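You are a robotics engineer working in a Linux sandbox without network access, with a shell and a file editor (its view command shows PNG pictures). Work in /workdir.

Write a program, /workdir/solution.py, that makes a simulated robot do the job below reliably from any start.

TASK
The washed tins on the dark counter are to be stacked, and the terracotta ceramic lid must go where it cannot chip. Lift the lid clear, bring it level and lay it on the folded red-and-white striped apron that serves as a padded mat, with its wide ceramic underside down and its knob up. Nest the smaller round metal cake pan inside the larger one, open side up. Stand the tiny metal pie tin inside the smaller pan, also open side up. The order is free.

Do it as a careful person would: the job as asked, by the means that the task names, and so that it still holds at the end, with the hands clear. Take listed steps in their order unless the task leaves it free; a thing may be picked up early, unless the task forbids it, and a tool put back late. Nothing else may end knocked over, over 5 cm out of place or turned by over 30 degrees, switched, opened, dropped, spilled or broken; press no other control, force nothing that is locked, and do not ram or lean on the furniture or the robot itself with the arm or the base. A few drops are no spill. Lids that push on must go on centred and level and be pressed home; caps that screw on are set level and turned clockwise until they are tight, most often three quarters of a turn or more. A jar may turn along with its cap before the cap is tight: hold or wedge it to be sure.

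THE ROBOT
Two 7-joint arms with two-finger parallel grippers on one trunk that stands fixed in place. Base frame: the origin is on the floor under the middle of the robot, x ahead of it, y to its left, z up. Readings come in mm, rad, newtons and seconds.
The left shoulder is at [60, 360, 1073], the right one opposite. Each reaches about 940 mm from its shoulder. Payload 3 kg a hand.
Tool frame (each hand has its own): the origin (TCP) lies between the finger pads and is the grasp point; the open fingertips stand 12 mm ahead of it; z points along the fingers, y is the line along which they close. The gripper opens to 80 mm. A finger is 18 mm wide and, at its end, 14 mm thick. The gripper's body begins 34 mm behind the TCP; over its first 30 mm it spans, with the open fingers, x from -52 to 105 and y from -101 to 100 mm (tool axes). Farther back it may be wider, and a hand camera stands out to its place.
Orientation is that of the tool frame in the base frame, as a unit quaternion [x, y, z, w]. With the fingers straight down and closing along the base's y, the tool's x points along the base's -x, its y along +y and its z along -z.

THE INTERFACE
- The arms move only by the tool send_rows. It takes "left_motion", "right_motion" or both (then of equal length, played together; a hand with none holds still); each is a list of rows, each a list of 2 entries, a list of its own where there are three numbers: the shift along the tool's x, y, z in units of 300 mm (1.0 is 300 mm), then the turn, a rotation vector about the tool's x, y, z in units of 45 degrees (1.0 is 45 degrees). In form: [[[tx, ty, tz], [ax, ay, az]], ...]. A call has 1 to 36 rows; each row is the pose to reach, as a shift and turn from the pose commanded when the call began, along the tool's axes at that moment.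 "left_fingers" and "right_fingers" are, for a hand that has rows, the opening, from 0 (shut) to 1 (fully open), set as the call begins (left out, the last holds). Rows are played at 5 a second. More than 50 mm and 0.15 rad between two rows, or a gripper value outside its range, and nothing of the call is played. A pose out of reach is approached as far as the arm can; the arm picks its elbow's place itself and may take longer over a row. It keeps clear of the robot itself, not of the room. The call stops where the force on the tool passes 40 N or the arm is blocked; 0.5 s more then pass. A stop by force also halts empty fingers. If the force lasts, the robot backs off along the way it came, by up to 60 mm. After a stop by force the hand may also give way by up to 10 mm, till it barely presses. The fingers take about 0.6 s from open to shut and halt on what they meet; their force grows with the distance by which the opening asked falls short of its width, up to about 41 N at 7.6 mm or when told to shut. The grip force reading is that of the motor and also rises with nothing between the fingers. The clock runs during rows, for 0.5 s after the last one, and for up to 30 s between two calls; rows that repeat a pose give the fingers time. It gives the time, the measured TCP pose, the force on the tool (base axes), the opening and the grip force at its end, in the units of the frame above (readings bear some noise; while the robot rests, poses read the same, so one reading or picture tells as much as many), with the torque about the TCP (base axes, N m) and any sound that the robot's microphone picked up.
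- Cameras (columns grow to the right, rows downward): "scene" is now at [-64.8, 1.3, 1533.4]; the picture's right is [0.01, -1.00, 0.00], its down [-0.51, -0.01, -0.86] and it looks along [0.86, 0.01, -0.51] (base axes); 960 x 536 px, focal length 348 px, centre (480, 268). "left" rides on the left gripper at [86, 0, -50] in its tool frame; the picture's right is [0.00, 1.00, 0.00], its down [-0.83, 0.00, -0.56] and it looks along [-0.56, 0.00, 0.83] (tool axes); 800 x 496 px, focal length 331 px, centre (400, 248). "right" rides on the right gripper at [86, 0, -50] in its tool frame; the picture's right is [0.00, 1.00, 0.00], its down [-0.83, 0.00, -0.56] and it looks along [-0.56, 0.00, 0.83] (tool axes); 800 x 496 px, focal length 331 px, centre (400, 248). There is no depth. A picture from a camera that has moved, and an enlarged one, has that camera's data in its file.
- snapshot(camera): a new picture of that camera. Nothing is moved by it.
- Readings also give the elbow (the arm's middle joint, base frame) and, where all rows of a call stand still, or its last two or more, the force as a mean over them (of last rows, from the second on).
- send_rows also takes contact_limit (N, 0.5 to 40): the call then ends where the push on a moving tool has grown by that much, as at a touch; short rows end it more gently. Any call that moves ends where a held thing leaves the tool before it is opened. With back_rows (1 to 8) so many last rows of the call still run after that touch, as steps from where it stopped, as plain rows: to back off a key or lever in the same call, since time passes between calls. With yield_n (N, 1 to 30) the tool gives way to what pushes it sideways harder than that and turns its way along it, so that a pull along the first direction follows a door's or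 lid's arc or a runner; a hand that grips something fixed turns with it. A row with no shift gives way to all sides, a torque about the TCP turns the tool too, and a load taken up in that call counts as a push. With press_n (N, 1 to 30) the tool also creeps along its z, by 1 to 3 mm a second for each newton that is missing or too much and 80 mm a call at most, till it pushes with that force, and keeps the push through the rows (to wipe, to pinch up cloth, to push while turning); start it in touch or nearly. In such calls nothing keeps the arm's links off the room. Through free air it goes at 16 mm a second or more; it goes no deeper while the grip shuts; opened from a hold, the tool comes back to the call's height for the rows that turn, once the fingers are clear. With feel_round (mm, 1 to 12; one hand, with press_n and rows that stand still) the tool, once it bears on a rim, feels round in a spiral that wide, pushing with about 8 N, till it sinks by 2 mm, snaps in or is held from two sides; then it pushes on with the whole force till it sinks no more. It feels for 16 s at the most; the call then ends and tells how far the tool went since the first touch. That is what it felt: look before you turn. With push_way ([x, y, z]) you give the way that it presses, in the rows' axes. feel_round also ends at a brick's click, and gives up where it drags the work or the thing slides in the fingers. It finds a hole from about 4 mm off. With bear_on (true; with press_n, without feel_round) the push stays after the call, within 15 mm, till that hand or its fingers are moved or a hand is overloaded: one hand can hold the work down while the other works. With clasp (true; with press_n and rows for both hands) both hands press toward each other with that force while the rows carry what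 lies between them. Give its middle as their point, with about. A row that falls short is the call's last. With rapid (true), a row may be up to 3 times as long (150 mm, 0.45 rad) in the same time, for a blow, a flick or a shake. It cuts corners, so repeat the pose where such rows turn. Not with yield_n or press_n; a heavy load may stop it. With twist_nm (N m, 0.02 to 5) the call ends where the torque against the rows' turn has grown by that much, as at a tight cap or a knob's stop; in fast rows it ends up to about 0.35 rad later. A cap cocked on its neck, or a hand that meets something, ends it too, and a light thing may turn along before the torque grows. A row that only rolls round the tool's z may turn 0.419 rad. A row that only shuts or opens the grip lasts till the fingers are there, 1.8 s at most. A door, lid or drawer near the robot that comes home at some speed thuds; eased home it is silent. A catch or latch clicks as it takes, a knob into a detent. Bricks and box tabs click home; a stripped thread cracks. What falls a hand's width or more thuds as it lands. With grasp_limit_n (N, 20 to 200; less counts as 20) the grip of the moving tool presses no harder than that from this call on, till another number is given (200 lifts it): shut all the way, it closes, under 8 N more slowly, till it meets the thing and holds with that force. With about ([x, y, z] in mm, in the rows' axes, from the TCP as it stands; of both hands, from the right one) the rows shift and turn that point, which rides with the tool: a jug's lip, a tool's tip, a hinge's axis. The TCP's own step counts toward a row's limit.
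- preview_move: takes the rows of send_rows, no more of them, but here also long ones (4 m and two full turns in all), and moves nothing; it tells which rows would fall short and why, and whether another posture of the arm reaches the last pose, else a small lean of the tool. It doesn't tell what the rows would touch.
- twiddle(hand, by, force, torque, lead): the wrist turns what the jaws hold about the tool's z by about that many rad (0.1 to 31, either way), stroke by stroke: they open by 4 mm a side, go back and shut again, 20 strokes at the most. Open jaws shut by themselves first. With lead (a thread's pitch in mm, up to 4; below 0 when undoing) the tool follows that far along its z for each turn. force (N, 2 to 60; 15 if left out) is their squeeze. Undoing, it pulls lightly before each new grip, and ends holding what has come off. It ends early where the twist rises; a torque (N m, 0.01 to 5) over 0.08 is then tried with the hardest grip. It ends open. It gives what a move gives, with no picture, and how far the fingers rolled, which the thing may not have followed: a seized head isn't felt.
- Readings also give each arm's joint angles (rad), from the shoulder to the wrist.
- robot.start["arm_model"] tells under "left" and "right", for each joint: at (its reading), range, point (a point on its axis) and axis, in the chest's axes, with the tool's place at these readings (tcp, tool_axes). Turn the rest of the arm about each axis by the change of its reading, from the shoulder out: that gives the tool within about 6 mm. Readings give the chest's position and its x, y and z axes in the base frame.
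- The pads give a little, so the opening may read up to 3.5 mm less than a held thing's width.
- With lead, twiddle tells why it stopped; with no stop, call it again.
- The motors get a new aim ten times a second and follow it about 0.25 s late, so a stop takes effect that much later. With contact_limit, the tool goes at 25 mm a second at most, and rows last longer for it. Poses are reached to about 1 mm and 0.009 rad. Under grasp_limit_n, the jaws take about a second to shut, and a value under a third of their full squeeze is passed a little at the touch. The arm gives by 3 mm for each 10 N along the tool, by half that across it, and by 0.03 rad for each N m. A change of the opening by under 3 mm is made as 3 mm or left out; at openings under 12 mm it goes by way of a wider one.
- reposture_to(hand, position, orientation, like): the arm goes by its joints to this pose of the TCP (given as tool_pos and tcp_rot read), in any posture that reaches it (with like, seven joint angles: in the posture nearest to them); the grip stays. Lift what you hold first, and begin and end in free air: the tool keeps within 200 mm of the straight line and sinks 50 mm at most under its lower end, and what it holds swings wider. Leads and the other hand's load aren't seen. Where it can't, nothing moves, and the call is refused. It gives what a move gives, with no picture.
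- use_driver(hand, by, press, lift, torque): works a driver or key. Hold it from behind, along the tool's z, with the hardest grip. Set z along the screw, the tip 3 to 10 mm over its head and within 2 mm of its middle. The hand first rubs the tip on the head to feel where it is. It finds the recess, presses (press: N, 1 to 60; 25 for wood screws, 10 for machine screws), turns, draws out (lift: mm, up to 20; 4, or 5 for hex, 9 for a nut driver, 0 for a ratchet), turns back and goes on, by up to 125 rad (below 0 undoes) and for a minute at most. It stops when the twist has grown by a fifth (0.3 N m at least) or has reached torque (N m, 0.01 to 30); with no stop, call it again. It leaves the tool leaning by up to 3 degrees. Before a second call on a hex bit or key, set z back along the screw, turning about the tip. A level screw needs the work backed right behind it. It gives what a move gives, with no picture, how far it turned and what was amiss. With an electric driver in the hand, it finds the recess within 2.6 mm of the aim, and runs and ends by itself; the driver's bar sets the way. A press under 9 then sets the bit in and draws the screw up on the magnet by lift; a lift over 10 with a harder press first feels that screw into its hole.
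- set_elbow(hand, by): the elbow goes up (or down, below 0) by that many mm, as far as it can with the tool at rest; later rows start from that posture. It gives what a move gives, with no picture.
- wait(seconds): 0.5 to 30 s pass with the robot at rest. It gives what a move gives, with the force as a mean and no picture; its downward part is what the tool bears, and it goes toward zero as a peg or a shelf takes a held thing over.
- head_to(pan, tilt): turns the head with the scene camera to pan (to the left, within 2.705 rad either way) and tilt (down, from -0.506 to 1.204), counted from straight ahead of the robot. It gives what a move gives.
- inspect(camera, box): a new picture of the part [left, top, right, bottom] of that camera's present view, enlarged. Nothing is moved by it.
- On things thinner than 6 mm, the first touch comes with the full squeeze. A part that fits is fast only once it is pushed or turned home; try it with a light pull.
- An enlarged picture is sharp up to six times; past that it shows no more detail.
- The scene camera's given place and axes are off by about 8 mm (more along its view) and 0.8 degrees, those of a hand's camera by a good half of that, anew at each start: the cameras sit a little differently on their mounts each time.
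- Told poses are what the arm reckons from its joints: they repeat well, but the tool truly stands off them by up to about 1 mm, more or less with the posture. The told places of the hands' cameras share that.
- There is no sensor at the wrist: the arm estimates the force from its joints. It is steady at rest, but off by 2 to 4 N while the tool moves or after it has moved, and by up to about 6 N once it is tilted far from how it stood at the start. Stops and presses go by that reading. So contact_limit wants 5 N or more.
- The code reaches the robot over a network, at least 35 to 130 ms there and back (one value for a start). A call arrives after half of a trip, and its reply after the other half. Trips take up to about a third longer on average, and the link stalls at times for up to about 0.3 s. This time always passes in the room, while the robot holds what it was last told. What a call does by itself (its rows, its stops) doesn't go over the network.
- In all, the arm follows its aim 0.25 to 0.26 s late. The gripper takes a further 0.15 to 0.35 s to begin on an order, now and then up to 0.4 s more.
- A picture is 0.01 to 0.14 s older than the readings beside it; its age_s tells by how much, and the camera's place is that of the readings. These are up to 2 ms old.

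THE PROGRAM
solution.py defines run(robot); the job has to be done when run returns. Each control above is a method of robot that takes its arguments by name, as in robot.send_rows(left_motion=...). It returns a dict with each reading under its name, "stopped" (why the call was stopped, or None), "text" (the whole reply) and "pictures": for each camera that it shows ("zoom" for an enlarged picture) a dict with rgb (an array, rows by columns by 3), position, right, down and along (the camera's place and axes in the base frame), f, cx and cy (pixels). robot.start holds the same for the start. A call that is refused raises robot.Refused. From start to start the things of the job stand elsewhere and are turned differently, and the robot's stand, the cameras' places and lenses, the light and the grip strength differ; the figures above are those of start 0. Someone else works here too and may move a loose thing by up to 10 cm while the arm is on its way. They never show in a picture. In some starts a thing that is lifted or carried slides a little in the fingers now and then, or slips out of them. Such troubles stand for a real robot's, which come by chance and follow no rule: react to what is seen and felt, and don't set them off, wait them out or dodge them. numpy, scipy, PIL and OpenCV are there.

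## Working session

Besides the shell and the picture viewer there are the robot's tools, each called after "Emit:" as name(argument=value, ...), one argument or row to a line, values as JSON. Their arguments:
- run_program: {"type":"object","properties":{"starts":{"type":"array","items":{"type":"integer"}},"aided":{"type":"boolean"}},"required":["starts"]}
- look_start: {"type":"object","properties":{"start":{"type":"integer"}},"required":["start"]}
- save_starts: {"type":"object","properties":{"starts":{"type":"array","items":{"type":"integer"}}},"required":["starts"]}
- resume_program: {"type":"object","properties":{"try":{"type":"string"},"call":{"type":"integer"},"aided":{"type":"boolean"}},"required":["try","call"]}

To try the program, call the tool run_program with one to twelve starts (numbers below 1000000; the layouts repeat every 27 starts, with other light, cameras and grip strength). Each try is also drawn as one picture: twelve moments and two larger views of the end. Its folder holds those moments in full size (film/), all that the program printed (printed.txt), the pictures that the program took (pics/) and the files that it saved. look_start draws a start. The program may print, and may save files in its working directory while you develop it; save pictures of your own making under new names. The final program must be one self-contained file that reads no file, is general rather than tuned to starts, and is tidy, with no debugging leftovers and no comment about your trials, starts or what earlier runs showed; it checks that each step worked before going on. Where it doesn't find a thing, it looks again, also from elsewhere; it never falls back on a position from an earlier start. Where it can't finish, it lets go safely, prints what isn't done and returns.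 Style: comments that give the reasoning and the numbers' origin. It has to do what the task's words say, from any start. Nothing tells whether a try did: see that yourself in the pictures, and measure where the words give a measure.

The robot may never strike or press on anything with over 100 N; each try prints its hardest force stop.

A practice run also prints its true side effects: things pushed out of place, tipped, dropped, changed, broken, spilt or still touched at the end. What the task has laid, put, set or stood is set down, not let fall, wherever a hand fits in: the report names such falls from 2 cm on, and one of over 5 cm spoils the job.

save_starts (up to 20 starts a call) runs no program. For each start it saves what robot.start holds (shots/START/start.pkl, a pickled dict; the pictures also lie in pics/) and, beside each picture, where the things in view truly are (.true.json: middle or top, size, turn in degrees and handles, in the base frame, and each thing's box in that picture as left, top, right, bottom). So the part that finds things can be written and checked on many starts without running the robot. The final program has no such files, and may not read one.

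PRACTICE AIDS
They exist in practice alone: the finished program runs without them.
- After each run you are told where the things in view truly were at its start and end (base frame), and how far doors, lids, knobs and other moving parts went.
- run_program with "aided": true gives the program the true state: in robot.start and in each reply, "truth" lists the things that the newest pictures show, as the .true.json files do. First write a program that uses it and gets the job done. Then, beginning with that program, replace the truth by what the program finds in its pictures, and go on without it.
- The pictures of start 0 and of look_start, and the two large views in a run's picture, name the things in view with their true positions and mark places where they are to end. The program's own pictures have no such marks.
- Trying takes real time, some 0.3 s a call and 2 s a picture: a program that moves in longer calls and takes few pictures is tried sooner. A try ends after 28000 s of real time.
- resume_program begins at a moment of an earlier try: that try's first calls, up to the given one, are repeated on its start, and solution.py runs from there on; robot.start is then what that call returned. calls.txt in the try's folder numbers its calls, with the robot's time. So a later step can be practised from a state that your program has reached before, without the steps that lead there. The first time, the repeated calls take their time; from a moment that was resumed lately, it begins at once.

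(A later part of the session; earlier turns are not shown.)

```bash
cd /workdir && cat src/1_base.py src/2_vision.py
```

```text
"""Lay the terracotta lid on the apron, nest the cake pans and stand the pie tin in them.

The hand cameras look down on the counter from two posts, and the outline of each thing is
fitted to the edges in both pictures. The first thing that is not where it belongs is then
moved: it is looked at again from close by before the grip, watched in the hand as it is
carried, levelled, and set down by touch. A tin that stands far back or in a corner is first
brought into the open. A new survey follows every move, so a thing that slipped or that
someone shifted is simply taken up again. Paths are first tried on a model of the arms and
the room. Lengths are in mm, in the base frame.
"""
import copy
import itertools
from collections import namedtuple

import cv2
import numpy as np
from scipy.spatial.distance import cdist
from scipy.spatial.transform import Rotation

AHEAD, LEFT, UP = np.eye(3)
SIDES = {"left": 1, "right": -1}

# The furniture, measured from pictures. Its place is found anew at each start.
COUNTER = 905.0         # height of the top
COUNTER_DEPTH = 515.0   # from the wall to the front edge
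CABINET_DEPTH = 193.0   # from the wall to the tips of the drawers' knobs
CABINET_FOOT = 1225.0
CABINET_END = 565.0     # its left side, from the counter's right end

# The folded apron is all but square; it lies 20 thick.
APRON_HALF = 100.0
APRON_TOP = COUNTER + 20.0

Pose = namedtuple("Pose", "at axes")     # of a tool: TCP, and its axes as columns
Place = namedtuple("Place", "foot axis")  # of a round thing: middle of its underside, up axis
Mat = namedtuple("Mat", "foot yaw")      # of the apron: middle of its top, turn


class Setback(Exception):
    """A step did not work out; another survey and another try may mend it."""


def unit(v):
    return v / np.linalg.norm(v, axis=-1, keepdims=True)


def turn(vector):
    """The matrix of a rotation vector."""
    return cv2.Rodrigues(np.asarray(vector, float))[0]


def turn_vector(matrix):
    return cv2.Rodrigues(matrix)[0].ravel()


def yawed(degrees):
    return turn(UP * np.radians(degrees))


def leaning(axis):
    """The shortest turn that takes the vertical to this axis."""
    pivot = np.array([-axis[1], axis[0], 0.0])
    sine = np.linalg.norm(pivot)
    return turn(pivot * np.arctan2(sine, axis[2]) / max(sine, 1e-9))


def tilt_of(place):
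    return np.degrees(np.arccos(min(1.0, place.axis[2])))


def droop(shape, place):
    """How far a tilted thing's edge hangs below its middle."""
    return shape.radius * np.hypot(*place.axis[:2])


def apart(a, b):
    """The level distance between two points."""
    return float(np.hypot(a[0] - b[0], a[1] - b[1]))


def standing(x, y, z):
    return Place(np.array([x, y, z], float), UP)


def circle(radius, height, count=96):
    angle = np.arange(count) * 2 * np.pi / count
    return np.c_[radius * np.cos(angle), radius * np.sin(angle), np.full(count, height)]


def rounded_box(half_x, half_y, height):
    """A tub's outline: a superellipse of the fifth order."""
    ray = circle(1.0, 0.0)
    length = (np.abs(ray[:, :2] / [half_x, half_y]) ** 5).sum(axis=1, keepdims=True) ** -0.2
    return ray * length + UP * height


class Shape:
    """A thing as the cameras see it: the rings that can form its outline.

    look names the picture channel in which it stands out; grain is how far off a guess may
    be and still lie on its rim band, which sets the step of the search.
    """

    def __init__(self, name, radius, height, rings, look="light", grain=3.0):
        self.name, self.radius, self.height = name, radius, height
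        self.rings, self.look, self.grain = np.array(rings), look, grain
        self.tangents = unit(np.roll(rings[0], -1, 0) - np.roll(rings[0], 1, 0))


# Sizes as measured in close pictures. The lid's skirt narrows upward, so either its lower
# or its upper edge is the outline, by the way it is looked at.
LID = Shape("lid", 96.0, 54.0, [circle(96.3, 0.5), circle(90.6, 12.2)], "clay", 8.0)
LID_TIERS = (96, 24), (65, 36), (22, 54)   # radius and height of its edge, dome and knob
LARGE = Shape("large pan", 104.0, 62.0, [circle(103.7, 61.4)])
SMALL = Shape("small pan", 84.0, 52.0, [circle(83.7, 51.6)])
TIN = Shape("pie tin", 34.0, 23.0, [circle(33.9, 23.1)])
TUB_HALF, TUB_CORNER = (98.5, 88.0), 35.0
TUB = Shape("cocoa tub", 110.0, 186.0, [rounded_box(*TUB_HALF, z) for z in (176.5, 184.0)], grain=5.0)
PAN_FLOOR = 4.0   # thickness of either pan's bottom


# ---------------------------------------------------------------------------- seeing

class View:
    """One picture with its camera; pixels that something covers read as NaN.

    error is the camera's mounting error in its own axes (shift, then turn); blockers are
    the robot's parts as balls (x, y, z, radius).
    """

    def __init__(self, picture, side, error, blockers):
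        told = np.array([picture["right"], picture["down"], picture["along"]], float)
        self.side = side
        self.eye = np.asarray(picture["position"], float) + error[:3] @ told
        self.axes = turn(error[3:]).T @ told
        self.f = picture["f"]
        self.centre = np.array([picture["cx"], picture["cy"]]) - 0.5
        rgb = cv2.GaussianBlur(picture["rgb"].astype(np.float32), (0, 0), 0.8)
        r, g, b = cv2.split(rgb)
        # Both the lid and the apron are strongly red, but green exceeds blue by about 0.27
        # of that in the terracotta and by nothing in the cloth, whatever the light.
        vivid = r - np.maximum(g, b) > 0.38 * (r + 10)
        self.orange = vivid & (g - b > 0.15 * (r - b))
        self.red = vivid & (g - b < 0.12 * (r - b))
        self.channels = {
            "light": np.log((r + g + b) / 3 + 25),
            "clay": np.clip(np.minimum(r - g, 2.7 * (g - b)) / 50, 0, 1.3),
        }
        self.covered = self.shadow_of_balls(blockers)

    def shadow_of_balls(self, balls):
        rows, columns = self.red.shape
        u, v = np.meshgrid(np.arange(2, columns, 4), np.arange(2, rows, 4))
        rays = unit(np.dstack([u - self.centre[0], v - self.centre[1], np.full(u.shape, self.f)]))
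        offset = (balls[:, :3] - self.eye) @ self.axes.T
        distance = np.linalg.norm(offset, axis=1)
        outside = distance > balls[:, 3] + 12   # leaves out the camera's own housing
        graze = np.sqrt(distance[outside] ** 2 - balls[outside, 3] ** 2)
        hit = (np.float32(rays) @ np.float32(offset[outside] / graze[:, None]).T > 1).any(axis=2)
        return cv2.resize(np.uint8(hit), (columns, rows), interpolation=cv2.INTER_NEAREST) > 0

    def shadow_of(self, shape, place, margin=2.0):
        """The pixels in which this thing shows."""
        hull = np.vstack([circle(0.87 * shape.radius, 0.0, 24),
                          circle(shape.radius + margin, shape.rings[-1, 0, 2], 24)])
        points = place.foot + hull @ leaning(place.axis).T
        points = points[(points - self.eye) @ self.axes[2] > 10]
        mask = np.zeros(self.red.shape, np.uint8)
        if len(points) > 2:
            cv2.fillConvexPoly(mask, cv2.convexHull(np.int32(self.pixels(points))), 1)
        return mask > 0

    def pixels(self, points):
        local = np.float32(points - self.eye) @ np.float32(self.axes.T)
        depth = np.maximum(local[..., 2:], 1e-2)
        return np.float32(self.centre) + np.float32(self.f) * local[..., :2] / depth

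    def image(self, channel, hidden=False):
        return np.where(self.covered | hidden, np.float32("nan"), np.float32(channel))

    def sample(self, image, points):
        """The image's values at a two-dimensional array of points in the room."""
        return cv2.remap(image, np.clip(self.pixels(points), -9, 9999), None, cv2.INTER_LINEAR,
                         borderValue=float("nan"))


class Sighting:
    """A fitted place, with the edges that bear it out.

    slopes and misses are, for each such edge, how it moves with the five numbers of a place
    and how far it lies off; share is their part of the outline in view, extent their number
    in whole outlines.
    """

    def __init__(self, place, slopes, misses, share, extent):
        self.place, self.slopes, self.misses = place, slopes, misses
        self.share, self.extent = share, extent

    @property
    def sure(self):
        return self.share > 0.6 and self.extent > 0.3


def numbers_of(place):
    return np.r_[place.foot, place.axis[:2]]


def place_of(numbers):
    lean = numbers[3:] / max(1.0, np.linalg.norm(numbers[3:]) / 0.95)
    return Place(numbers[:3], np.r_[lean, np.sqrt(1 - lean @ lean)])


def outline(shape, place, eye):
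    """The thing's outline from this eye, and at each point the outward way across it."""
    frame = leaning(place.axis)
    rings = place.foot + shape.rings @ frame.T
    rays = unit(rings - eye)
    outward = unit(np.cross(rays[0], shape.tangents @ frame.T))
    outermost = np.argmax((rays * outward).sum(axis=2), axis=0)
    return rings[outermost, np.arange(len(outward))], outward


def edges_near(shape, place, view, image, reach):
    """For each outline point in view: its slopes, and the three best edges within reach."""
    points, outward = outline(shape, place, view.eye)
    pixel = (points - view.eye) @ view.axes[2] / view.f
    half_step = np.maximum(0.4, 1.3 * pixel)
    offsets = np.linspace(-reach, reach, 101)
    inner, outer = (view.sample(image, points[:, None] + outward[:, None]
                                * (offsets + sign * half_step[:, None])[..., None])
                    for sign in (-1, 1))
    seen = np.isfinite(inner - outer)[:, 50]
    drop = np.nan_to_num(inner - outer)[seen]
    # A rim is mostly lighter than what lies round it; the reverse counts for less.
    strength = np.maximum(drop, -0.6 * drop) if shape.look == "light" else np.maximum(drop, 0)
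    strength[:, 1:-1] *= (strength[:, 1:-1] >= strength[:, :-2]) & (strength[:, 1:-1] > strength[:, 2:])
    strength[:, [0, -1]] = 0
    best = np.argsort(-strength, axis=1)[:, :3]
    # Grain makes steps of up to 0.05; any step above 0.25 is a plain edge.
    weights = np.clip((np.take_along_axis(strength, best, 1) - 0.05) / 0.2, 0, 1)
    found = offsets[best]
    if shape.look == "light":   # its logarithm draws an edge up to a pixel toward the dark side
        found = found - np.clip(np.take_along_axis(drop, best, 1), -1, 1) * 0.8 * pixel[seen, None]
    pivots = np.cross(points - place.foot, outward)
    return np.c_[outward, pivots[:, 1], -pivots[:, 0]][seen], found, weights


def fit(shape, guess, views, spread, reach=12.0, hidden=None):
    """Fit a thing's place to the edges in the views.

    spread tells how far the guess may be off: sideways, in height, and in tilt (rad).
    Rims come with other edges close beside them, so the first round tries many small sets
    of edges and keeps the place that most others agree with; least squares does the rest.
    """
    images = [view.image(view.channels[shape.look], hidden(view) if hidden else False)
              for view in views]
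    firmness = 0.5 / np.array(spread, float)[[0, 0, 1, 2, 2]]   # an edge is good to 0.5 mm
    prior = np.diag(firmness ** 2)
    numbers = numbers_of(guess)
    random = np.random.default_rng(0)
    for window in (reach, min(reach, 5.0), 3.0):
        found = [edges_near(shape, place_of(numbers), view, image, window)
                 for view, image in zip(views, images)]
        slopes, offsets, weights = (np.vstack(part) for part in zip(*found))
        if np.count_nonzero(weights) < 12:
            return Sighting(guess, slopes[:0], np.zeros(0), 0.0, 0.0)
        back = numbers_of(guess) - numbers
        step = np.zeros(5)
        if window > 3.0:
            drawn = random.choice(weights.size, (500, 6), p=weights.ravel() / weights.sum(dtype=float))
            rows = slopes[drawn // 3]
            steps = np.linalg.solve(
                rows.transpose(0, 2, 1) @ rows + prior,
                (np.einsum("nij,ni->nj", rows, offsets.ravel()[drawn]) + prior @ back)[..., None])[..., 0]
            steps[0] = 0
            agreement = weights * np.exp(-0.5 * (((steps @ slopes.T)[..., None] - offsets) / 1.2) ** 2)
            step = steps[np.argmax(agreement.max(axis=2).sum(axis=1)
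                                   - 4 * (((steps - back) * firmness) ** 2).sum(axis=1))]
        for tolerance in (1.8, 1.3, 1.0, 1.0):
            misses = offsets - (slopes @ step)[:, None]
            trust = weights * np.exp(-0.5 * (misses / tolerance) ** 2)
            chosen = np.arange(len(trust)), trust.argmax(axis=1)
            # Neighbouring edges err together: five count as one.
            weighted = slopes.T * trust[chosen] / 5
            step = np.linalg.solve(weighted @ slopes + prior, weighted @ offsets[chosen] + prior @ back)
        numbers = numbers + step
    misses = offsets[chosen] - slopes @ step
    good = (np.abs(misses) < 1.4) & (weights[chosen] > 0.15)
    return Sighting(place_of(numbers), slopes[good], misses[good], good.mean(),
                    good.sum() / len(shape.tangents))


def candidates(shape, views, area, stances, hidden=None, either=False, count=4):
    """The places in an area (x from, to, y from, to) where a rim is likeliest.

    stances lists the heights and axes to try. A place scores by how much lighter it is just
    inside its rim than just outside; with either, darker counts too.
    """
    x, y = np.meshgrid(np.arange(area[0], area[1], shape.grain),
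                       np.arange(area[2], area[3], shape.grain), indexing="ij")
    images = [view.image(view.channels[shape.look], hidden(view) if hidden else False)
              for view in views]
    ring = shape.rings[0, ::4]
    across = shape.grain * unit(ring * [1, 1, 0])
    scores = np.zeros((len(stances),) + x.shape, np.float32)
    for score, (height, axis) in zip(scores, stances):
        feet = np.dstack([x, y, np.full(x.shape, height)])
        frame = leaning(axis)
        for view, image in zip(views, images):
            for inner, outer in zip((ring - across) @ frame.T, (ring + across) @ frame.T):
                drop = np.nan_to_num(view.sample(image, feet + inner) - view.sample(image, feet + outer))
                score += np.tanh((np.abs(drop) if either else drop) / 0.35)
    places = []
    for _ in range(count):
        k, i, j = np.unravel_index(scores.argmax(), scores.shape)
        places.append(Place(np.array([x[i, j], y[i, j], stances[k][0]]), stances[k][1]))
        scores[:, max(0, i - 3):i + 4, max(0, j - 3):j + 4] = -99
    return places


def best_fit(shape, guesses, views, spread, hidden=None):
    """The best sure sighting that grows from any of the guesses, or None."""
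    sightings = [fit(shape, guess, views, spread, hidden=hidden) for guess in guesses]
    return max((s for s in sightings if s.sure), key=lambda s: s.share ** 3 * s.extent, default=None)


def find_apron(views, area, hidden, near=None):
    """Lay a square over the red cloth, so that it takes in no pixel that is plainly not cloth.

    Covered pixels count for nothing, so the corners that show round the lid are enough.
    """
    cell = 3.0
    x, y = np.meshgrid(np.arange(area[0] - 100, area[1] + 50, cell),
                       np.arange(area[2] - 100, area[3], cell), indexing="ij")
    # At half its height, its near side adds as much to its outline as its far edge does.
    plane = np.dstack([x, y, np.full(x.shape, (COUNTER + APRON_TOP) / 2)])
    evidence = np.zeros(x.shape, np.float32)
    for view in views:
        lid = cv2.dilate(np.uint8(view.orange), np.ones((5, 5))) > 0
        red = view.sample(view.image(view.red, lid | hidden(view)), plane)
        # Closing over 15 mm takes in the white stripes.
        cloth = cv2.morphologyEx(np.uint8(red > 0.5), cv2.MORPH_CLOSE, np.ones((5, 5)))
        evidence += np.where(np.isnan(red), 0, 2 * np.float32(cloth) - 1)
    u, v = np.meshgrid(*[np.arange(-52, 53) * cell] * 2, indexing="ij")
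    # The place known so far stands, unless another fits better by about one corner's area.
    pull = 0.0 if near is None else 15 * np.minimum(np.hypot(x - near.foot[0], y - near.foot[1]), 20)
    best_score, best = -np.inf, None
    for yaw in range(0, 90, 3):
        c, s = np.cos(np.radians(yaw)), np.sin(np.radians(yaw))
        depth = APRON_HALF - np.maximum(np.abs(c * u + s * v), np.abs(c * v - s * u))
        square = np.float32(np.clip(0.5 + depth / 20, 0, 1))   # its soft edge centres it
        score = cv2.filter2D(evidence, -1, square, borderType=cv2.BORDER_CONSTANT) - pull
        at = np.unravel_index(score.argmax(), score.shape)
        if score[at] > best_score:
            best_score, best = score[at], Mat(np.array([x[at], y[at], APRON_TOP]), yaw)
    return best if best_score * cell ** 2 > 800 else None   # about half of one corner


def counter_edge(views, line, way, span):
    """How far along way from this line of points the dark top ends, or None."""
    distances = np.arange(span[0], span[1], 1.5)
    points = line[None] + distances[:, None, None] * way
    drops = []
    for view in views:
        cloth = cv2.dilate(np.uint8(view.red | view.orange), np.ones((11, 11))) > 0
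        image = view.image(view.channels["light"], cloth)
        # The least of three steps: a grout line or a soft sheen does not pass all of them.
        drops.append(np.min([view.sample(image, points + way * gap) - view.sample(image, points - way * gap)
                             for gap in (3, 9, 18)], axis=0))
    score = np.tanh(np.nan_to_num(np.hstack(drops)) / 0.4).sum(axis=1)
    return distances[score.argmax()] if score.max() > 0.25 * len(line) else None


def mounting_errors(sightings):
    """How each hand camera truly sits, from sightings of the same things from many sides.

    sightings lists (view, shape, sighting). A mounting error moves all that a view shows
    rigidly, and differently as the hand turns, so the errors and the things' true places
    come out of one linear fit. Pan and tin stand level on the counter, which fixes heights.
    """
    shapes = list({shape.name: shape for _, shape, _ in sightings}.values())
    size = 12 + 5 * len(shapes)
    # A camera is off by about 3 mm and 0.005 rad along each axis.
    rows = [np.eye(size)[:12] / np.tile([3, 3, 3, 0.005, 0.005, 0.005], 2)[:, None]]
    aims = [np.zeros(12)]
    for k, shape in enumerate(shapes):
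        if shape is not LID:
            firm = 1 / np.array([0.5, 0.005, 0.005])
            rows.append(np.eye(size)[14 + 5 * k:17 + 5 * k] * firm[:, None])
            aims.append(np.array([COUNTER, 0, 0]) * firm)
    known = len(rows)
    for view, shape, sighting in sightings:
        foot, axis = sighting.place
        motion = np.zeros((5, 6))
        motion[:3, :3] = view.axes.T
        motion[:3, 3:] = np.cross(view.axes, foot - view.eye).T
        motion[3:, 3:] = np.cross(view.axes, axis).T[:2]
        block = np.zeros((len(sighting.slopes), size))
        camera, thing = 6 * list(SIDES).index(view.side), 12 + 5 * shapes.index(shape)
        block[:, camera:camera + 6] = -sighting.slopes @ motion
        block[:, thing:thing + 5] = sighting.slopes
        rows.append(block)
        aims.append(sighting.misses + sighting.slopes @ numbers_of(sighting.place))
    # A thing that was shifted between two pictures leaves large misses, and fades out.
    weights = np.ones(len(rows))
    for _ in range(12):
        solution = np.linalg.lstsq(np.vstack([w * r for w, r in zip(weights, rows)]),
                                   np.concatenate([w * a for w, a in zip(weights, aims)]), rcond=None)[0]
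        weights[known:] = [1 / (1 + np.mean((r @ solution - a) ** 2) / 1.5)
                           for r, a in zip(rows[known:], aims[known:])]
    return dict(zip(SIDES, solution[:12].reshape(2, 6)))
```

```bash
cd /workdir && cat src/3_arm.py src/4_plan.py
```

```text
# ---------------------------------------------------------------------------- moving

FINGERS_DOWN = np.diag([-1.0, 1.0, -1.0])
CAMERA = np.array([86.0, 0.0, -50.0])   # in the tool frame
OPEN = 80.0
SHUT = 1.5   # the pan's wall, the thinnest thing held, reads 3

# The left hand and last link as balls (x, y, z, radius) in the tool frame: the gripper's body,
# the box and the camera on it, the nose and the cable opposite, and the wrist up to its cap.
# The right hand is its mirror image.
HAND = np.array([(x, y, -46, 12) for x in (-10, 10) for y in range(-91, 92, 14)]
                + [(0, y, -80, 31) for y in range(-75, 76, 25)]
                + [(52, 0, -66, 18), (90, 0, -58, 21)]
                + [(-47, -11, -48, 6), (-47, 11, -48, 6), (-37, 0, -64, 20)]
                + [(0, 78, -126, 30), (0, -62, -110, 11), (0, -88, -108, 11)]
                + [(0, 0, z, 50) for z in (-130, -170, -207, -243)], float)
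# A finger from its tip up, with y counted from its pad.
FINGER = np.array([(0, 7, 4, 10), (0, 7, -4, 10), (0, 11, -13, 12), (0, 14, -24, 14)], float)


def tool_axes(heading, tilt, spin):
    """Fingers down, tipped by tilt toward heading, then spun about themselves (degrees).

    At spin 0 the camera trails the fingers; at 180 it is beyond them and looks back.
    """
    return yawed(heading) @ turn(-LEFT * np.radians(tilt)) @ FINGERS_DOWN @ yawed(spin)


def raised(pose, by):
    return Pose(pose.at + by * UP, pose.axes)


def backed(pose, by):
    return Pose(pose.at - by * pose.axes[:, 2], pose.axes)


def carrying(pose, place, foot, swing):
    """The tool pose that brings a thing held at this pose level to foot, swung round."""
    change = yawed(swing) @ leaning(place.axis).T
    return Pose(foot + change @ (pose.at - place.foot), change @ pose.axes)


class Arm:
    """One arm: its readings, a model of its links, its camera and its moves."""

    def __init__(self, robot, side):
        self.robot, self.side, self.sign = robot, side, SIDES[side]
        model, chest = robot.start["arm_model"][side], np.array(robot.start["chest position"])
        self.model_angles = np.array(model["at"])
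        self.model_points = chest + model["point"]
        self.model_pivots = unit(np.array(model["axis"]))
        self.model_tool = Pose(chest + model["tcp"], np.array(model["tool_axes"]).T)
        self.ranges = np.array(model["range"])
        self.camera_error = np.zeros(6)
        self.loaded = False   # whether the fingers hold a thing
        self.read(robot.start)

    def read(self, reply):
        self.pose = Pose(np.array(reply[f"{self.side}_tool_pos"]),
                         Rotation.from_quat(reply[f"{self.side}_tcp_rot"]).as_matrix())
        self.angles = np.array(reply[f"{self.side}_joint angles"])
        self.width = reply[f"{self.side}_grip_width"]
        # Gently closing fingers are still wide apart when the robot tells of the loss.
        if self.width < SHUT or "left the tool" in (reply.get("stopped") or ""):
            self.loaded = False

    def heading(self, point):
        """The direction from the shoulder to a point, in degrees."""
        x, y, _ = point - self.model_points[0]
        return np.degrees(np.arctan2(y, x))

    def may_reach(self, pose):
        """A quick test: the wrist's centre is 207 behind the TCP and 88 off the tool's axis."""
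        behind = pose.at - 207 * pose.axes[:, 2] - self.model_points[0]
        along = behind @ pose.axes[:, 2]
        return np.hypot(along, np.sqrt(behind @ behind - along ** 2) - 88) < 716

    def chain(self, angles):
        """The tool's pose, and a point and the axis of each joint."""
        frame, shift = np.eye(3), np.zeros(3)
        points, pivots = np.empty((2, 7, 3))
        for k, change in enumerate(angles - self.model_angles):
            points[k], pivots[k] = frame @ self.model_points[k] + shift, frame @ self.model_pivots[k]
            frame = frame @ turn(self.model_pivots[k] * change)
            shift = points[k] - frame @ self.model_points[k]
        return Pose(frame @ self.model_tool.at + shift, frame @ self.model_tool.axes), points, pivots

    def follow(self, angles, poses, margin):
        """The joint angles along these poses, or None where one comes within margin of its end.

        The arm settles its spare joint by the least motion, and so does this model.
        """
        low, high = (self.ranges + [margin, -margin]).T
        low[3] = 0.55 + margin / 2   # the elbow is straight at 0.47, and the arm shuns that
        # A joint that is past its margin already may stay there while the arm leaves.
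        low, high = np.minimum(low, angles - 0.03), np.maximum(high, angles + 0.03)
        track = [angles]
        for goal in poses:
            for _ in range(3):
                tool, points, pivots = self.chain(angles)
                slopes = np.vstack([np.cross(pivots, tool.at - points).T / 300, pivots.T])
                miss = np.r_[(goal.at - tool.at) / 300, turn_vector(goal.axes @ tool.axes.T)]
                angles = angles + slopes.T @ np.linalg.solve(slopes @ slopes.T + 1e-5 * np.eye(6), miss)
            jumps = np.abs(angles - track[-1]).max() > 0.45
            if miss @ miss > 1e-4 or jumps or (angles < low).any() or (angles > high).any():
                return None
            track.append(angles)
        return track[1:]

    def hand_balls(self, pose, width=OPEN):
        finger = FINGER + [0, width / 2, 0, 0]
        balls = np.vstack([HAND * [1, self.sign, 1, 1], finger, finger * [1, -1, 1, 1]])
        return np.c_[pose.at + balls[:, :3] @ pose.axes.T, balls[:, 3]]

    def balls(self, angles, width):
        """The arm from the shoulder to the fingertips, as balls in the base frame."""
        tool, points, pivots = self.chain(angles)
        # The forearm is round at the elbow and runs on as a bar along the wrist's inner side.
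        back, inward = self.sign * pivots[4], -self.sign * pivots[5]
        forearm = np.array([(0, 0, 55), (0, 45, 52), (0, 85, 42), (45, 85, 40), (90, 80, 40), (135, 65, 45),
                            (180, 35, 55), (230, 10, 62), (280, 0, 62), (330, 0, 62), (384, 0, 62)])
        upper = np.linspace(points[0], points[2], 5)
        elbow = points[3] + np.outer([-50, 50], pivots[3])
        return np.vstack([self.hand_balls(tool, width),
                          np.c_[points[4] + forearm[:, :2] @ [back, inward], forearm[:, 2]],
                          np.c_[np.vstack([upper, elbow]), np.full(7, 70)]])

    def line(self, start, goal, step=40.0):
        """Poses along a straight move, a row apart.

        Lean and twist change evenly, the twist by the way that the last joint allows: its
        range is centred 75 degrees to the arm's own side.
        """
        ends = []
        for pose in (start, goal):
            lean = leaning(-pose.axes[:, 2])
            rest = FINGERS_DOWN @ lean.T @ pose.axes
            middle = self.sign * np.radians(75)
            twist = (np.arctan2(rest[1, 0], rest[0, 0]) - middle + np.pi) % (2 * np.pi) - np.pi + middle
            ends.append(np.r_[pose.at, turn_vector(lean), twist])
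        change = ends[1] - ends[0]
        turning = np.linalg.norm(change[3:6]) + abs(change[6])
        count = int(max(np.linalg.norm(change[:3]) / step, turning / min(0.12, step / 250))) + 1
        return [Pose(v[:3], turn(v[3:6]) @ FINGERS_DOWN @ turn(UP * v[6]))
                for v in np.linspace(ends[0], ends[1], count + 1)[1:]]

    def play(self, poses, **options):
        """Move through the poses; tells why the arm stopped early, or gives None."""
        for first in range(0, len(poses), 22):   # 22 rows turn by less than half a turn
            at, axes = self.pose
            rows = [[((pose.at - at) @ axes / 300).tolist(),
                     (turn_vector(axes.T @ pose.axes) / (np.pi / 4)).tolist()]
                    for pose in poses[first:first + 22]]
            reply = self.robot.send_rows(**{f"{self.side}_motion": rows + rows[-1:]}, **options)
            self.read(reply)
            if reply["stopped"]:
                return reply["stopped"]
        return None

    def set_fingers(self, width, **options):
        """Open or shut in place; five rows give the fingers their time."""
        self.play([self.pose] * 5, **{f"{self.side}_fingers": width / OPEN}, **options)

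    def feel_toward(self, goal, step):
        """Move straight and slowly till the goal or a touch; tells whether it touched.

        The force reading shifts by some newtons as the arm sets off, so only a second stop
        at the same place counts as a touch.
        """
        for _ in range(5):
            before = self.pose.at
            stopped = self.play(self.line(self.pose, goal, step), contact_limit=6)
            if not stopped:
                return False
            if np.linalg.norm(self.pose.at - before) < 3.0 or "left the tool" in stopped:
                break
        return True


class Kitchen:
    """What is known of the room and the things in it."""

    def __init__(self):
        self.wall = self.right_end = self.tub = self.apron = None
        self.places = {}   # by shape

    def area(self):
        """Where on the counter a thing of the job can stand."""
        return self.wall - COUNTER_DEPTH, self.wall, self.right_end, self.tub.foot[1]

    def boxes(self):
        """The fixed obstacles, each as its low and high corner and a rounding seen from above."""
        far = 9999.0
        # The fingertips work close over the top, whose height is well known: it is given 15.
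        boxes = [((-far, -far, -far), (far, far, COUNTER - 15), 0)]
        if self.wall is not None:
            x, y, _ = self.tub.foot
            long, short = np.array(TUB_HALF) - TUB_CORNER
            boxes += [((self.wall, -far, -far), (far, far, far), 0),
                      ((self.wall - CABINET_DEPTH, self.right_end, CABINET_FOOT),
                       (far, self.right_end + CABINET_END, far), 0),
                      ((x - long, y - short, 0), (x + long, far, COUNTER + TUB.height), TUB_CORNER),
                      # More tubs stand beside and behind the first, one with a jar on it.
                      ((x, y + 15, 0), (far, far, COUNTER + 195), TUB_CORNER),
                      ((x + 170, y + 30, 0), (far, far, COUNTER + 370), 0)]
        return boxes

    def gap(self, balls, ignored=()):
        """How far these balls keep from everything but the ignored things."""
        centres, gaps = balls[:, :3], []
        for low, high, rounding in self.boxes():
            x, y, z = (centres - np.clip(centres, low, high)).T
            gaps.append(np.hypot(np.maximum(np.hypot(x, y) - rounding, 0), z))
        for shape, place in self.places.items():
            if shape not in ignored:
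                x, y, z = ((centres - place.foot) @ leaning(place.axis)).T
                tiers = LID_TIERS if shape is LID else [(shape.radius, shape.height)]
                # These are placed to 2 mm, better than the furniture, and so are given 3.
                gaps += [np.hypot(np.maximum(np.hypot(x, y) - radius, 0), np.maximum(z - height, 0)) + 3
                         for radius, height in tiers]
        return (np.min(gaps, axis=0) - balls[:, 3]).min()

    def room_at(self, spot):
        """How far a spot on the counter is from everything but the tin."""
        x, y, _ = np.abs((spot - self.apron.foot) @ yawed(self.apron.yaw)) - APRON_HALF
        fixed = self.gap(np.r_[spot + 150 * UP, 0][None], ignored=self.places)   # at the tubs' height
        return min(np.hypot(max(x, 0), max(y, 0)), fixed,
                   *(apart(spot, self.places[shape].foot) - shape.radius for shape in (LID, LARGE, SMALL)))

    def goal_of(self, shape):
        """Where the thing's foot belongs; the lid keeps 14 mm off the wall."""
        if shape is LID:
            return np.minimum(self.apron.foot, [self.wall - LID.radius - 14, np.inf, np.inf])
        return self.places[LARGE if shape is SMALL else SMALL].foot + PAN_FLOOR * UP

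    def carry_height(self, shape, start, goal):
        """The lowest height at which a thing clears by 20 mm what lies on its straight way."""
        way = np.linspace(start, goal, 30)[:, :2]
        tops = [start[2], goal[2]]
        for other, place in self.places.items():
            nearest = np.hypot(*(way - place.foot[:2]).T).min()
            if other is not shape and nearest < shape.radius + other.radius + 15:
                tops.append(place.foot[2] + other.height + droop(other, place))
        return max(tops) + 20.0


# Gaps between the arm and the room. Its model and the things' places are good to about 5 mm,
# the least that a path may leave; past 16 the search for a better grip ends.
ROOMY, AMPLE, FAIR, TIGHT = 20.0, 16.0, 12.0, 5.0


class Rehearsal:
    """An arm's moves, tried on the model: where they end and the least gap that they leave.

    The model foretells a joint to about 0.1 rad, so a plan for many moves keeps a wider
    margin to the joints' ends than the one move that comes next.
    """

    def __init__(self, kitchen, arm, other, margin=0.18):
        self.kitchen, self.arm, self.margin = kitchen, arm, margin
        self.other = other.balls(other.angles, other.width)
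        self.pose, self.angles, self.gap, self.poses = arm.pose, arm.angles, np.inf, []

    def straight(self, goal, width=OPEN, ignored=(), load=None, step=40.0):
        """This rehearsal, carried on by a straight move; load is a held thing's balls."""
        after = copy.copy(self)
        poses = self.arm.line(self.pose, goal, step)
        track = self.arm.follow(self.angles, poses, self.margin) if self.gap > -np.inf else None
        if track is None:
            after.gap = -np.inf
            return after
        balls = np.vstack([self.arm.balls(angles, width) for angles in track] + [
            np.c_[pose.at + load[:, :3] @ pose.axes.T, load[:, 3]] for pose in poses if load is not None])
        between = cdist(balls[:, :3], self.other[:, :3]) - balls[:, 3:] - self.other[:, 3]
        # The arms stop short of each other by themselves, so they are given more room.
        after.gap = min(self.gap, self.kitchen.gap(balls, ignored), between.min() - 20)
        after.pose, after.angles, after.poses = goal, track[-1], self.poses + poses
        return after

    def travel(self, goal, ignored=(), detours=0):
        """Carried on by the first roomy way to the goal, or else by the clearest.

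        The usual ways go by a corner over or before the lower end. Only if none of them will
        do, so many detours are tried, by poses drawn at random near that end.
        """
        low, high = sorted((self.pose, goal), key=lambda pose: pose.at[2])
        x, y, z = low.at
        near, inward = min(x, high.at[0]), y - 120 * self.arm.sign
        corners = [Pose(np.array(at), low.axes) for at in (
            (x, y, high.at[2]), low.at - 150 * low.axes[:, 2], (near, y, z + 120), (near, inward, z + 120),
            (near, inward, z + 20), (near - 100, high.at[1], high.at[2]))]
        random = np.random.default_rng(0)
        others = (Pose(random.normal(low.at + [-30, 0, 80], 80), turn(random.normal(0, 0.4, 3)) @ low.axes)
                  for _ in range(detours))
        best = self.straight(goal, ignored=ignored)
        # The lower end itself bounds the gap of every way.
        ample = min(ROOMY, self.gap, self.kitchen.gap(self.arm.hand_balls(low), ignored) - 1)
        for vias, enough in ((corners, ample), (others, min(ample, 2 * TIGHT))):
            for via in vias:
                if best.gap >= enough:
                    break
                way = self.straight(via, ignored=ignored)
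                if way.gap > best.gap + 1:
                    way = way.straight(goal, ignored=ignored)
                    best = way if way.gap > best.gap + 1 else best
        return best


# ---------------------------------------------------------------------------- choosing a grip

# offset and axes give the tool's pose from a level thing's foot; cost ranks the grips.
# A grip's manner is to "lift", or to draw the thing along the counter by a "nip" or a "hook".
Grip = namedtuple("Grip", "cost arm offset axes manner", defaults=["lift"])
Plan = namedtuple("Plan", "grip goal holders swing gap")
# The openings to go in with and to let go, the widths that a good hold reads, and the limit
# of the squeeze: none (200) but for the thin tin.
Fingers = namedtuple("Fingers", "entry release least most squeeze")
FINGERS = {LID: Fingers(OPEN, OPEN, 20, 42, 200), SMALL: Fingers(36, 12.5, SHUT, 12, 200),
           TIN: Fingers(OPEN, OPEN, 54, 73, 20)}
DRAW_OFF = 75.0   # after letting go: the fingertips then clear every pan


def grips_for(shape, arm, place):
    """The ways in which this hand can take the thing."""
    heading = arm.heading(place.foot)
    if shape is LID:
        # The knob's head is 40 to 54 up. Tipped by 25, the camera looks straight down on it.
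        for tilt, veer in itertools.product((25, 33, 15, 40), (0, -20, 20, -40, 40)):
            yield Grip(abs(tilt - 25) + abs(veer) / 4, arm, 47.5 * UP, tool_axes(heading + veer, tilt, 180))
    elif shape is SMALL:
        # The wall is pinched 15 below the rim; any deeper, and the outer finger would not fit
        # between the two pans. It flares by 9 degrees, and so do the fingers: the pan hangs level.
        for veer, spin in itertools.product(range(-180, 180, 20), (90, -90)):
            yield Grip(abs(veer) / 4 + 5 * (spin * arm.sign < 0), arm,
                       yawed(heading + veer) @ [-75, 0, 37], tool_axes(heading + veer, 9, spin))
    else:
        # Across the rim. Upright, the TCP is 3 above it, which keeps the gripper's body over
        # the pans' rims when the tin stands in them.
        for veer in range(-180, 180, 30):
            yield Grip(abs(abs(veer) - 180) / 20, arm, 26 * UP, tool_axes(heading + veer, 0, 0))
        for tilt, veer, height in itertools.product((30, 22, 14, 38, 46), range(-90, 91, 10), (22, 26)):
            yield Grip(20 + abs(tilt - 30) / 2 + abs(veer) / 4 + 4 * (height - 22), arm, height * UP,
                       tool_axes(heading + veer, tilt, 180))


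def drags_for(arm, place):
    """The ways in which this hand can draw the tin from where no lifting grip gets at it."""
    heading = arm.heading(place.foot)
    for tilt, veer in itertools.product((30, 22, 38, 14, 42, 6, 47, 53), range(-90, 91, 10)):
        axes, cost = tool_axes(heading + veer, tilt, 180), abs(tilt - 30) / 2 + abs(veer) / 4
        short = yawed(heading + veer) @ -AHEAD
        height = 26 + max(0, tilt - 44) / 2   # past 44 degrees the gripper's nose nears the counter
        # The pads reach 10 beyond the TCP. From more than 16 short of the tin's middle they
        # meet its rim at such a slant that they squeeze it away.
        for by in (10, 16):
            yield Grip(cost + 4 * (by - 10), arm, by * short + height * UP, axes, "nip")
        # One finger of the open hand stands in the tin, 13 over the counter, where it has 14 of
        # play. A finger that slants by more than the wall does would ride over the rim.
        for side, by in itertools.product((1, -1), (0, 10)) if tilt <= 30 else ():
            fingertip = axes @ [0, side * (OPEN / 2 + 7 + by), 12]
            yield Grip(20 + cost + by, arm, 13 * UP - fingertip, axes, "hook")


def upright(grip):
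    return grip.axes[2, 2] < -0.99


def alike(a, b):
    """Whether two grips differ by less than about 8 degrees."""
    return a.arm is b.arm and a.manner == b.manner and np.linalg.norm(a.axes - b.axes) < 0.2


def grip_pose(grip, place):
    frame = leaning(place.axis)
    return Pose(place.foot + frame @ grip.offset, frame @ grip.axes)


def hover_over(shape, pose):
    """The pose from which a grip is approached and the camera sees the whole thing.

    A slanting hand stays low over the tin, as its wrist may be under the wall cabinet.
    """
    return raised(pose, 45 if shape is TIN and pose.axes[2, 2] > -0.99 else 75)


def load_of(shape, place, pose):
    """A held thing's lower and upper edge as balls in the tool frame."""
    rings = np.vstack([circle(shape.radius - 8, height, 16) for height in (8, shape.rings[-1, 0, 2] - 4)])
    points = place.foot + rings @ leaning(place.axis).T
    return np.c_[(points - pose.at) @ pose.axes, np.full(len(points), 8)]


def post_of(arm, shift=(0, 0, 0)):
    """Where a hand waits and watches: high over its side of the counter, looking down.

    With the fingers tipped by 42 degrees, the camera sees from the front edge to the wall.
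    """
    axes = turn(-AHEAD * arm.sign * np.radians(8)) @ tool_axes(0, 42, 180)
    return Pose(np.add([600, -115 + 305 * arm.sign, 1390], shift) - axes @ CAMERA, axes)


def surroundings(kitchen, shape):
    """The thing and any pan that it stands in, which the fingers enter by design."""
    foot = kitchen.places[shape].foot
    return (shape,) + tuple(pan for pan in (LARGE, SMALL)
                            if shape is TIN and apart(kitchen.places[pan].foot, foot) < 0.7 * pan.radius)


def approaches(kitchen, shape, grips, failed):
    """Cheapest first, each grip that may be in reach: its pose, and the room round the hand there.

    Grips much like the failed ones are left out.
    """
    entered = surroundings(kitchen, shape)
    for grip in sorted(grips, key=lambda grip: grip.cost):
        pose = grip_pose(grip, kitchen.places[shape])
        if grip.arm.may_reach(pose) and not any(alike(grip, old) for old in failed):
            yield grip, pose, kitchen.gap(grip.arm.hand_balls(pose, FINGERS[shape].entry), entered)


def rehearse_reach(kitchen, arms, shape, arm, pose):
    way = Rehearsal(kitchen, arm, arms[1 - arms.index(arm)]).travel(hover_over(shape, pose))
    return way.straight(pose, FINGERS[shape].entry, surroundings(kitchen, shape))


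def plan_move(kitchen, arms, shape, goals_for, failed=()):
    """The cheapest grip with which the whole move leaves ample room, or else the clearest.

    goals_for gives, for a grip, the places to which it may take the thing, each with the
    things that it then rests in.
    """
    place, fingers = kitchen.places[shape], FINGERS[shape]
    grips = [grip for arm in arms for grip in grips_for(shape, arm, place)]
    need, best = TIGHT, None
    for grip, pose, room in approaches(kitchen, shape, grips, failed):
        arm, gripped = grip.arm, None
        for (goal, holders), k in itertools.product(goals_for(grip), range(5)):
            follow = arm.heading(goal) - arm.heading(place.foot)
            swing = (follow / 2, follow, 0, follow - 35, follow + 35)[k]
            down, ignored = carrying(pose, place, goal, swing), (shape,) + holders
            if room < need or not arm.may_reach(down) or kitchen.gap(arm.hand_balls(down), ignored) < need:
                continue
            gripped = gripped or rehearse_reach(kitchen, arms, shape, arm, pose)
            if gripped.gap < need:
                break
            height = kitchen.carry_height(shape, place.foot, goal)
            up, over = raised(pose, height - place.foot[2]), raised(down, height - goal[2])
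            way = (gripped.straight(up, fingers.entry, surroundings(kitchen, shape))
                   .straight(over, fingers.entry, (shape,), load_of(shape, place, pose))
                   .straight(down, fingers.release, ignored)
                   .straight(backed(down, DRAW_OFF), fingers.release, ignored))
            if way.gap >= need:
                way = way.travel(post_of(arm), (shape,))
            if way.gap >= need:
                need, best = way.gap + 0.5, Plan(grip, goal, holders, swing, way.gap)
            if need > AMPLE:
                return best
    return best


def plan_drag(kitchen, arms, target, failed):
    """Like plan_move, to draw the tin along the bare counter, into the open or toward a target."""
    def awkwardness(spot):
        return apart(spot, target) - 2 * min(kitchen.room_at(spot), 100)

    place = kitchen.places[TIN]
    ends = [place.foot + yawed(way) @ AHEAD * length for way in range(0, 360, 20) for length in (90, 45)]
    ends = [end for end in sorted(ends, key=awkwardness) if awkwardness(end) < awkwardness(place.foot) - 15
            and min(kitchen.room_at(spot) for spot in np.linspace(place.foot, end, 6)[1:]) > TIN.radius + 5]
    grips = [grip for arm in arms for grip in drags_for(arm, place)]
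    need, best = TIGHT, None
    for grip, pose, room in approaches(kitchen, TIN, grips, failed):
        gripped = None
        for end in ends:
            drawn = Pose(pose.at + end - place.foot, pose.axes)
            if room < need or kitchen.gap(grip.arm.hand_balls(drawn), (TIN,)) < need:
                continue
            gripped = gripped or rehearse_reach(kitchen, arms, TIN, grip.arm, pose)
            if gripped.gap < need:
                break
            way = gripped.straight(drawn, OPEN, (TIN,)).straight(backed(drawn, DRAW_OFF), OPEN, (TIN,))
            if way.gap >= need:
                way = way.travel(post_of(grip.arm), (TIN,))
            if way.gap >= need:
                need, best = way.gap + 0.5, Plan(grip, end, (), 0, way.gap)
            if need > AMPLE:
                return best
    return best


def into_small_pan(kitchen):
    """The tin's goal. Only an upright hand gets low enough between the pans' rims."""
    goal = kitchen.goal_of(TIN)
    return lambda grip: [(goal, (LARGE, SMALL))] if upright(grip) else []


def staging_spots(kitchen, arms):
    """A few free places on the counter from which an upright hand can take the tin on."""
    front, _, right, left = kitchen.area()
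    spots = [np.array([x, y, COUNTER])
             for x in front + np.arange(80, 250, 40) for y in np.arange(right + 80, left, 30)]
    # Past 100 mm more room is of no use, and a shorter way is better.
    spots.sort(key=lambda spot: 0.2 * apart(spot, kitchen.places[LARGE].foot) + 0.1 * spot[0]
               + 0.05 * apart(spot, kitchen.places[TIN].foot) - min(100, kitchen.room_at(spot)))

    def serves(spot):
        later = copy.copy(kitchen)
        later.places = {**kitchen.places, TIN: standing(*spot)}
        plan = plan_move(later, arms, TIN, into_small_pan(later))
        return plan is not None and plan.gap > 15

    return list(itertools.islice(filter(serves, spots[:30]), 3))


def plans_for(kitchen, arms, shape, failed):
    """Plans for the thing's next move, the most direct first.

    A tin that is out of an upright hand's reach is first set down nearer, and one that stands
    in a corner is first drawn out of it.
    """
    if shape is not TIN:
        goal = kitchen.goal_of(shape), (LARGE,) * (shape is SMALL)
        yield plan_move(kitchen, arms, shape, lambda grip: [goal], failed)
        return
    yield plan_move(kitchen, arms, TIN, into_small_pan(kitchen), failed)
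    spots = staging_spots(kitchen, arms)
    if spots:
        yield plan_move(kitchen, arms, TIN, lambda grip: [(spot, ()) for spot in spots], failed)
        yield plan_drag(kitchen, arms, spots[0], failed)


def choose_plan(kitchen, arms, shape, failed=()):
    """The first plan that leaves fair room, or else the clearest; None if there is none."""
    plans = []
    for plan in filter(None, plans_for(kitchen, arms, shape, failed)):
        plans.append(plan)
        if plan.gap >= FAIR:
            break
    return max(plans, key=lambda plan: plan.gap, default=None)
```

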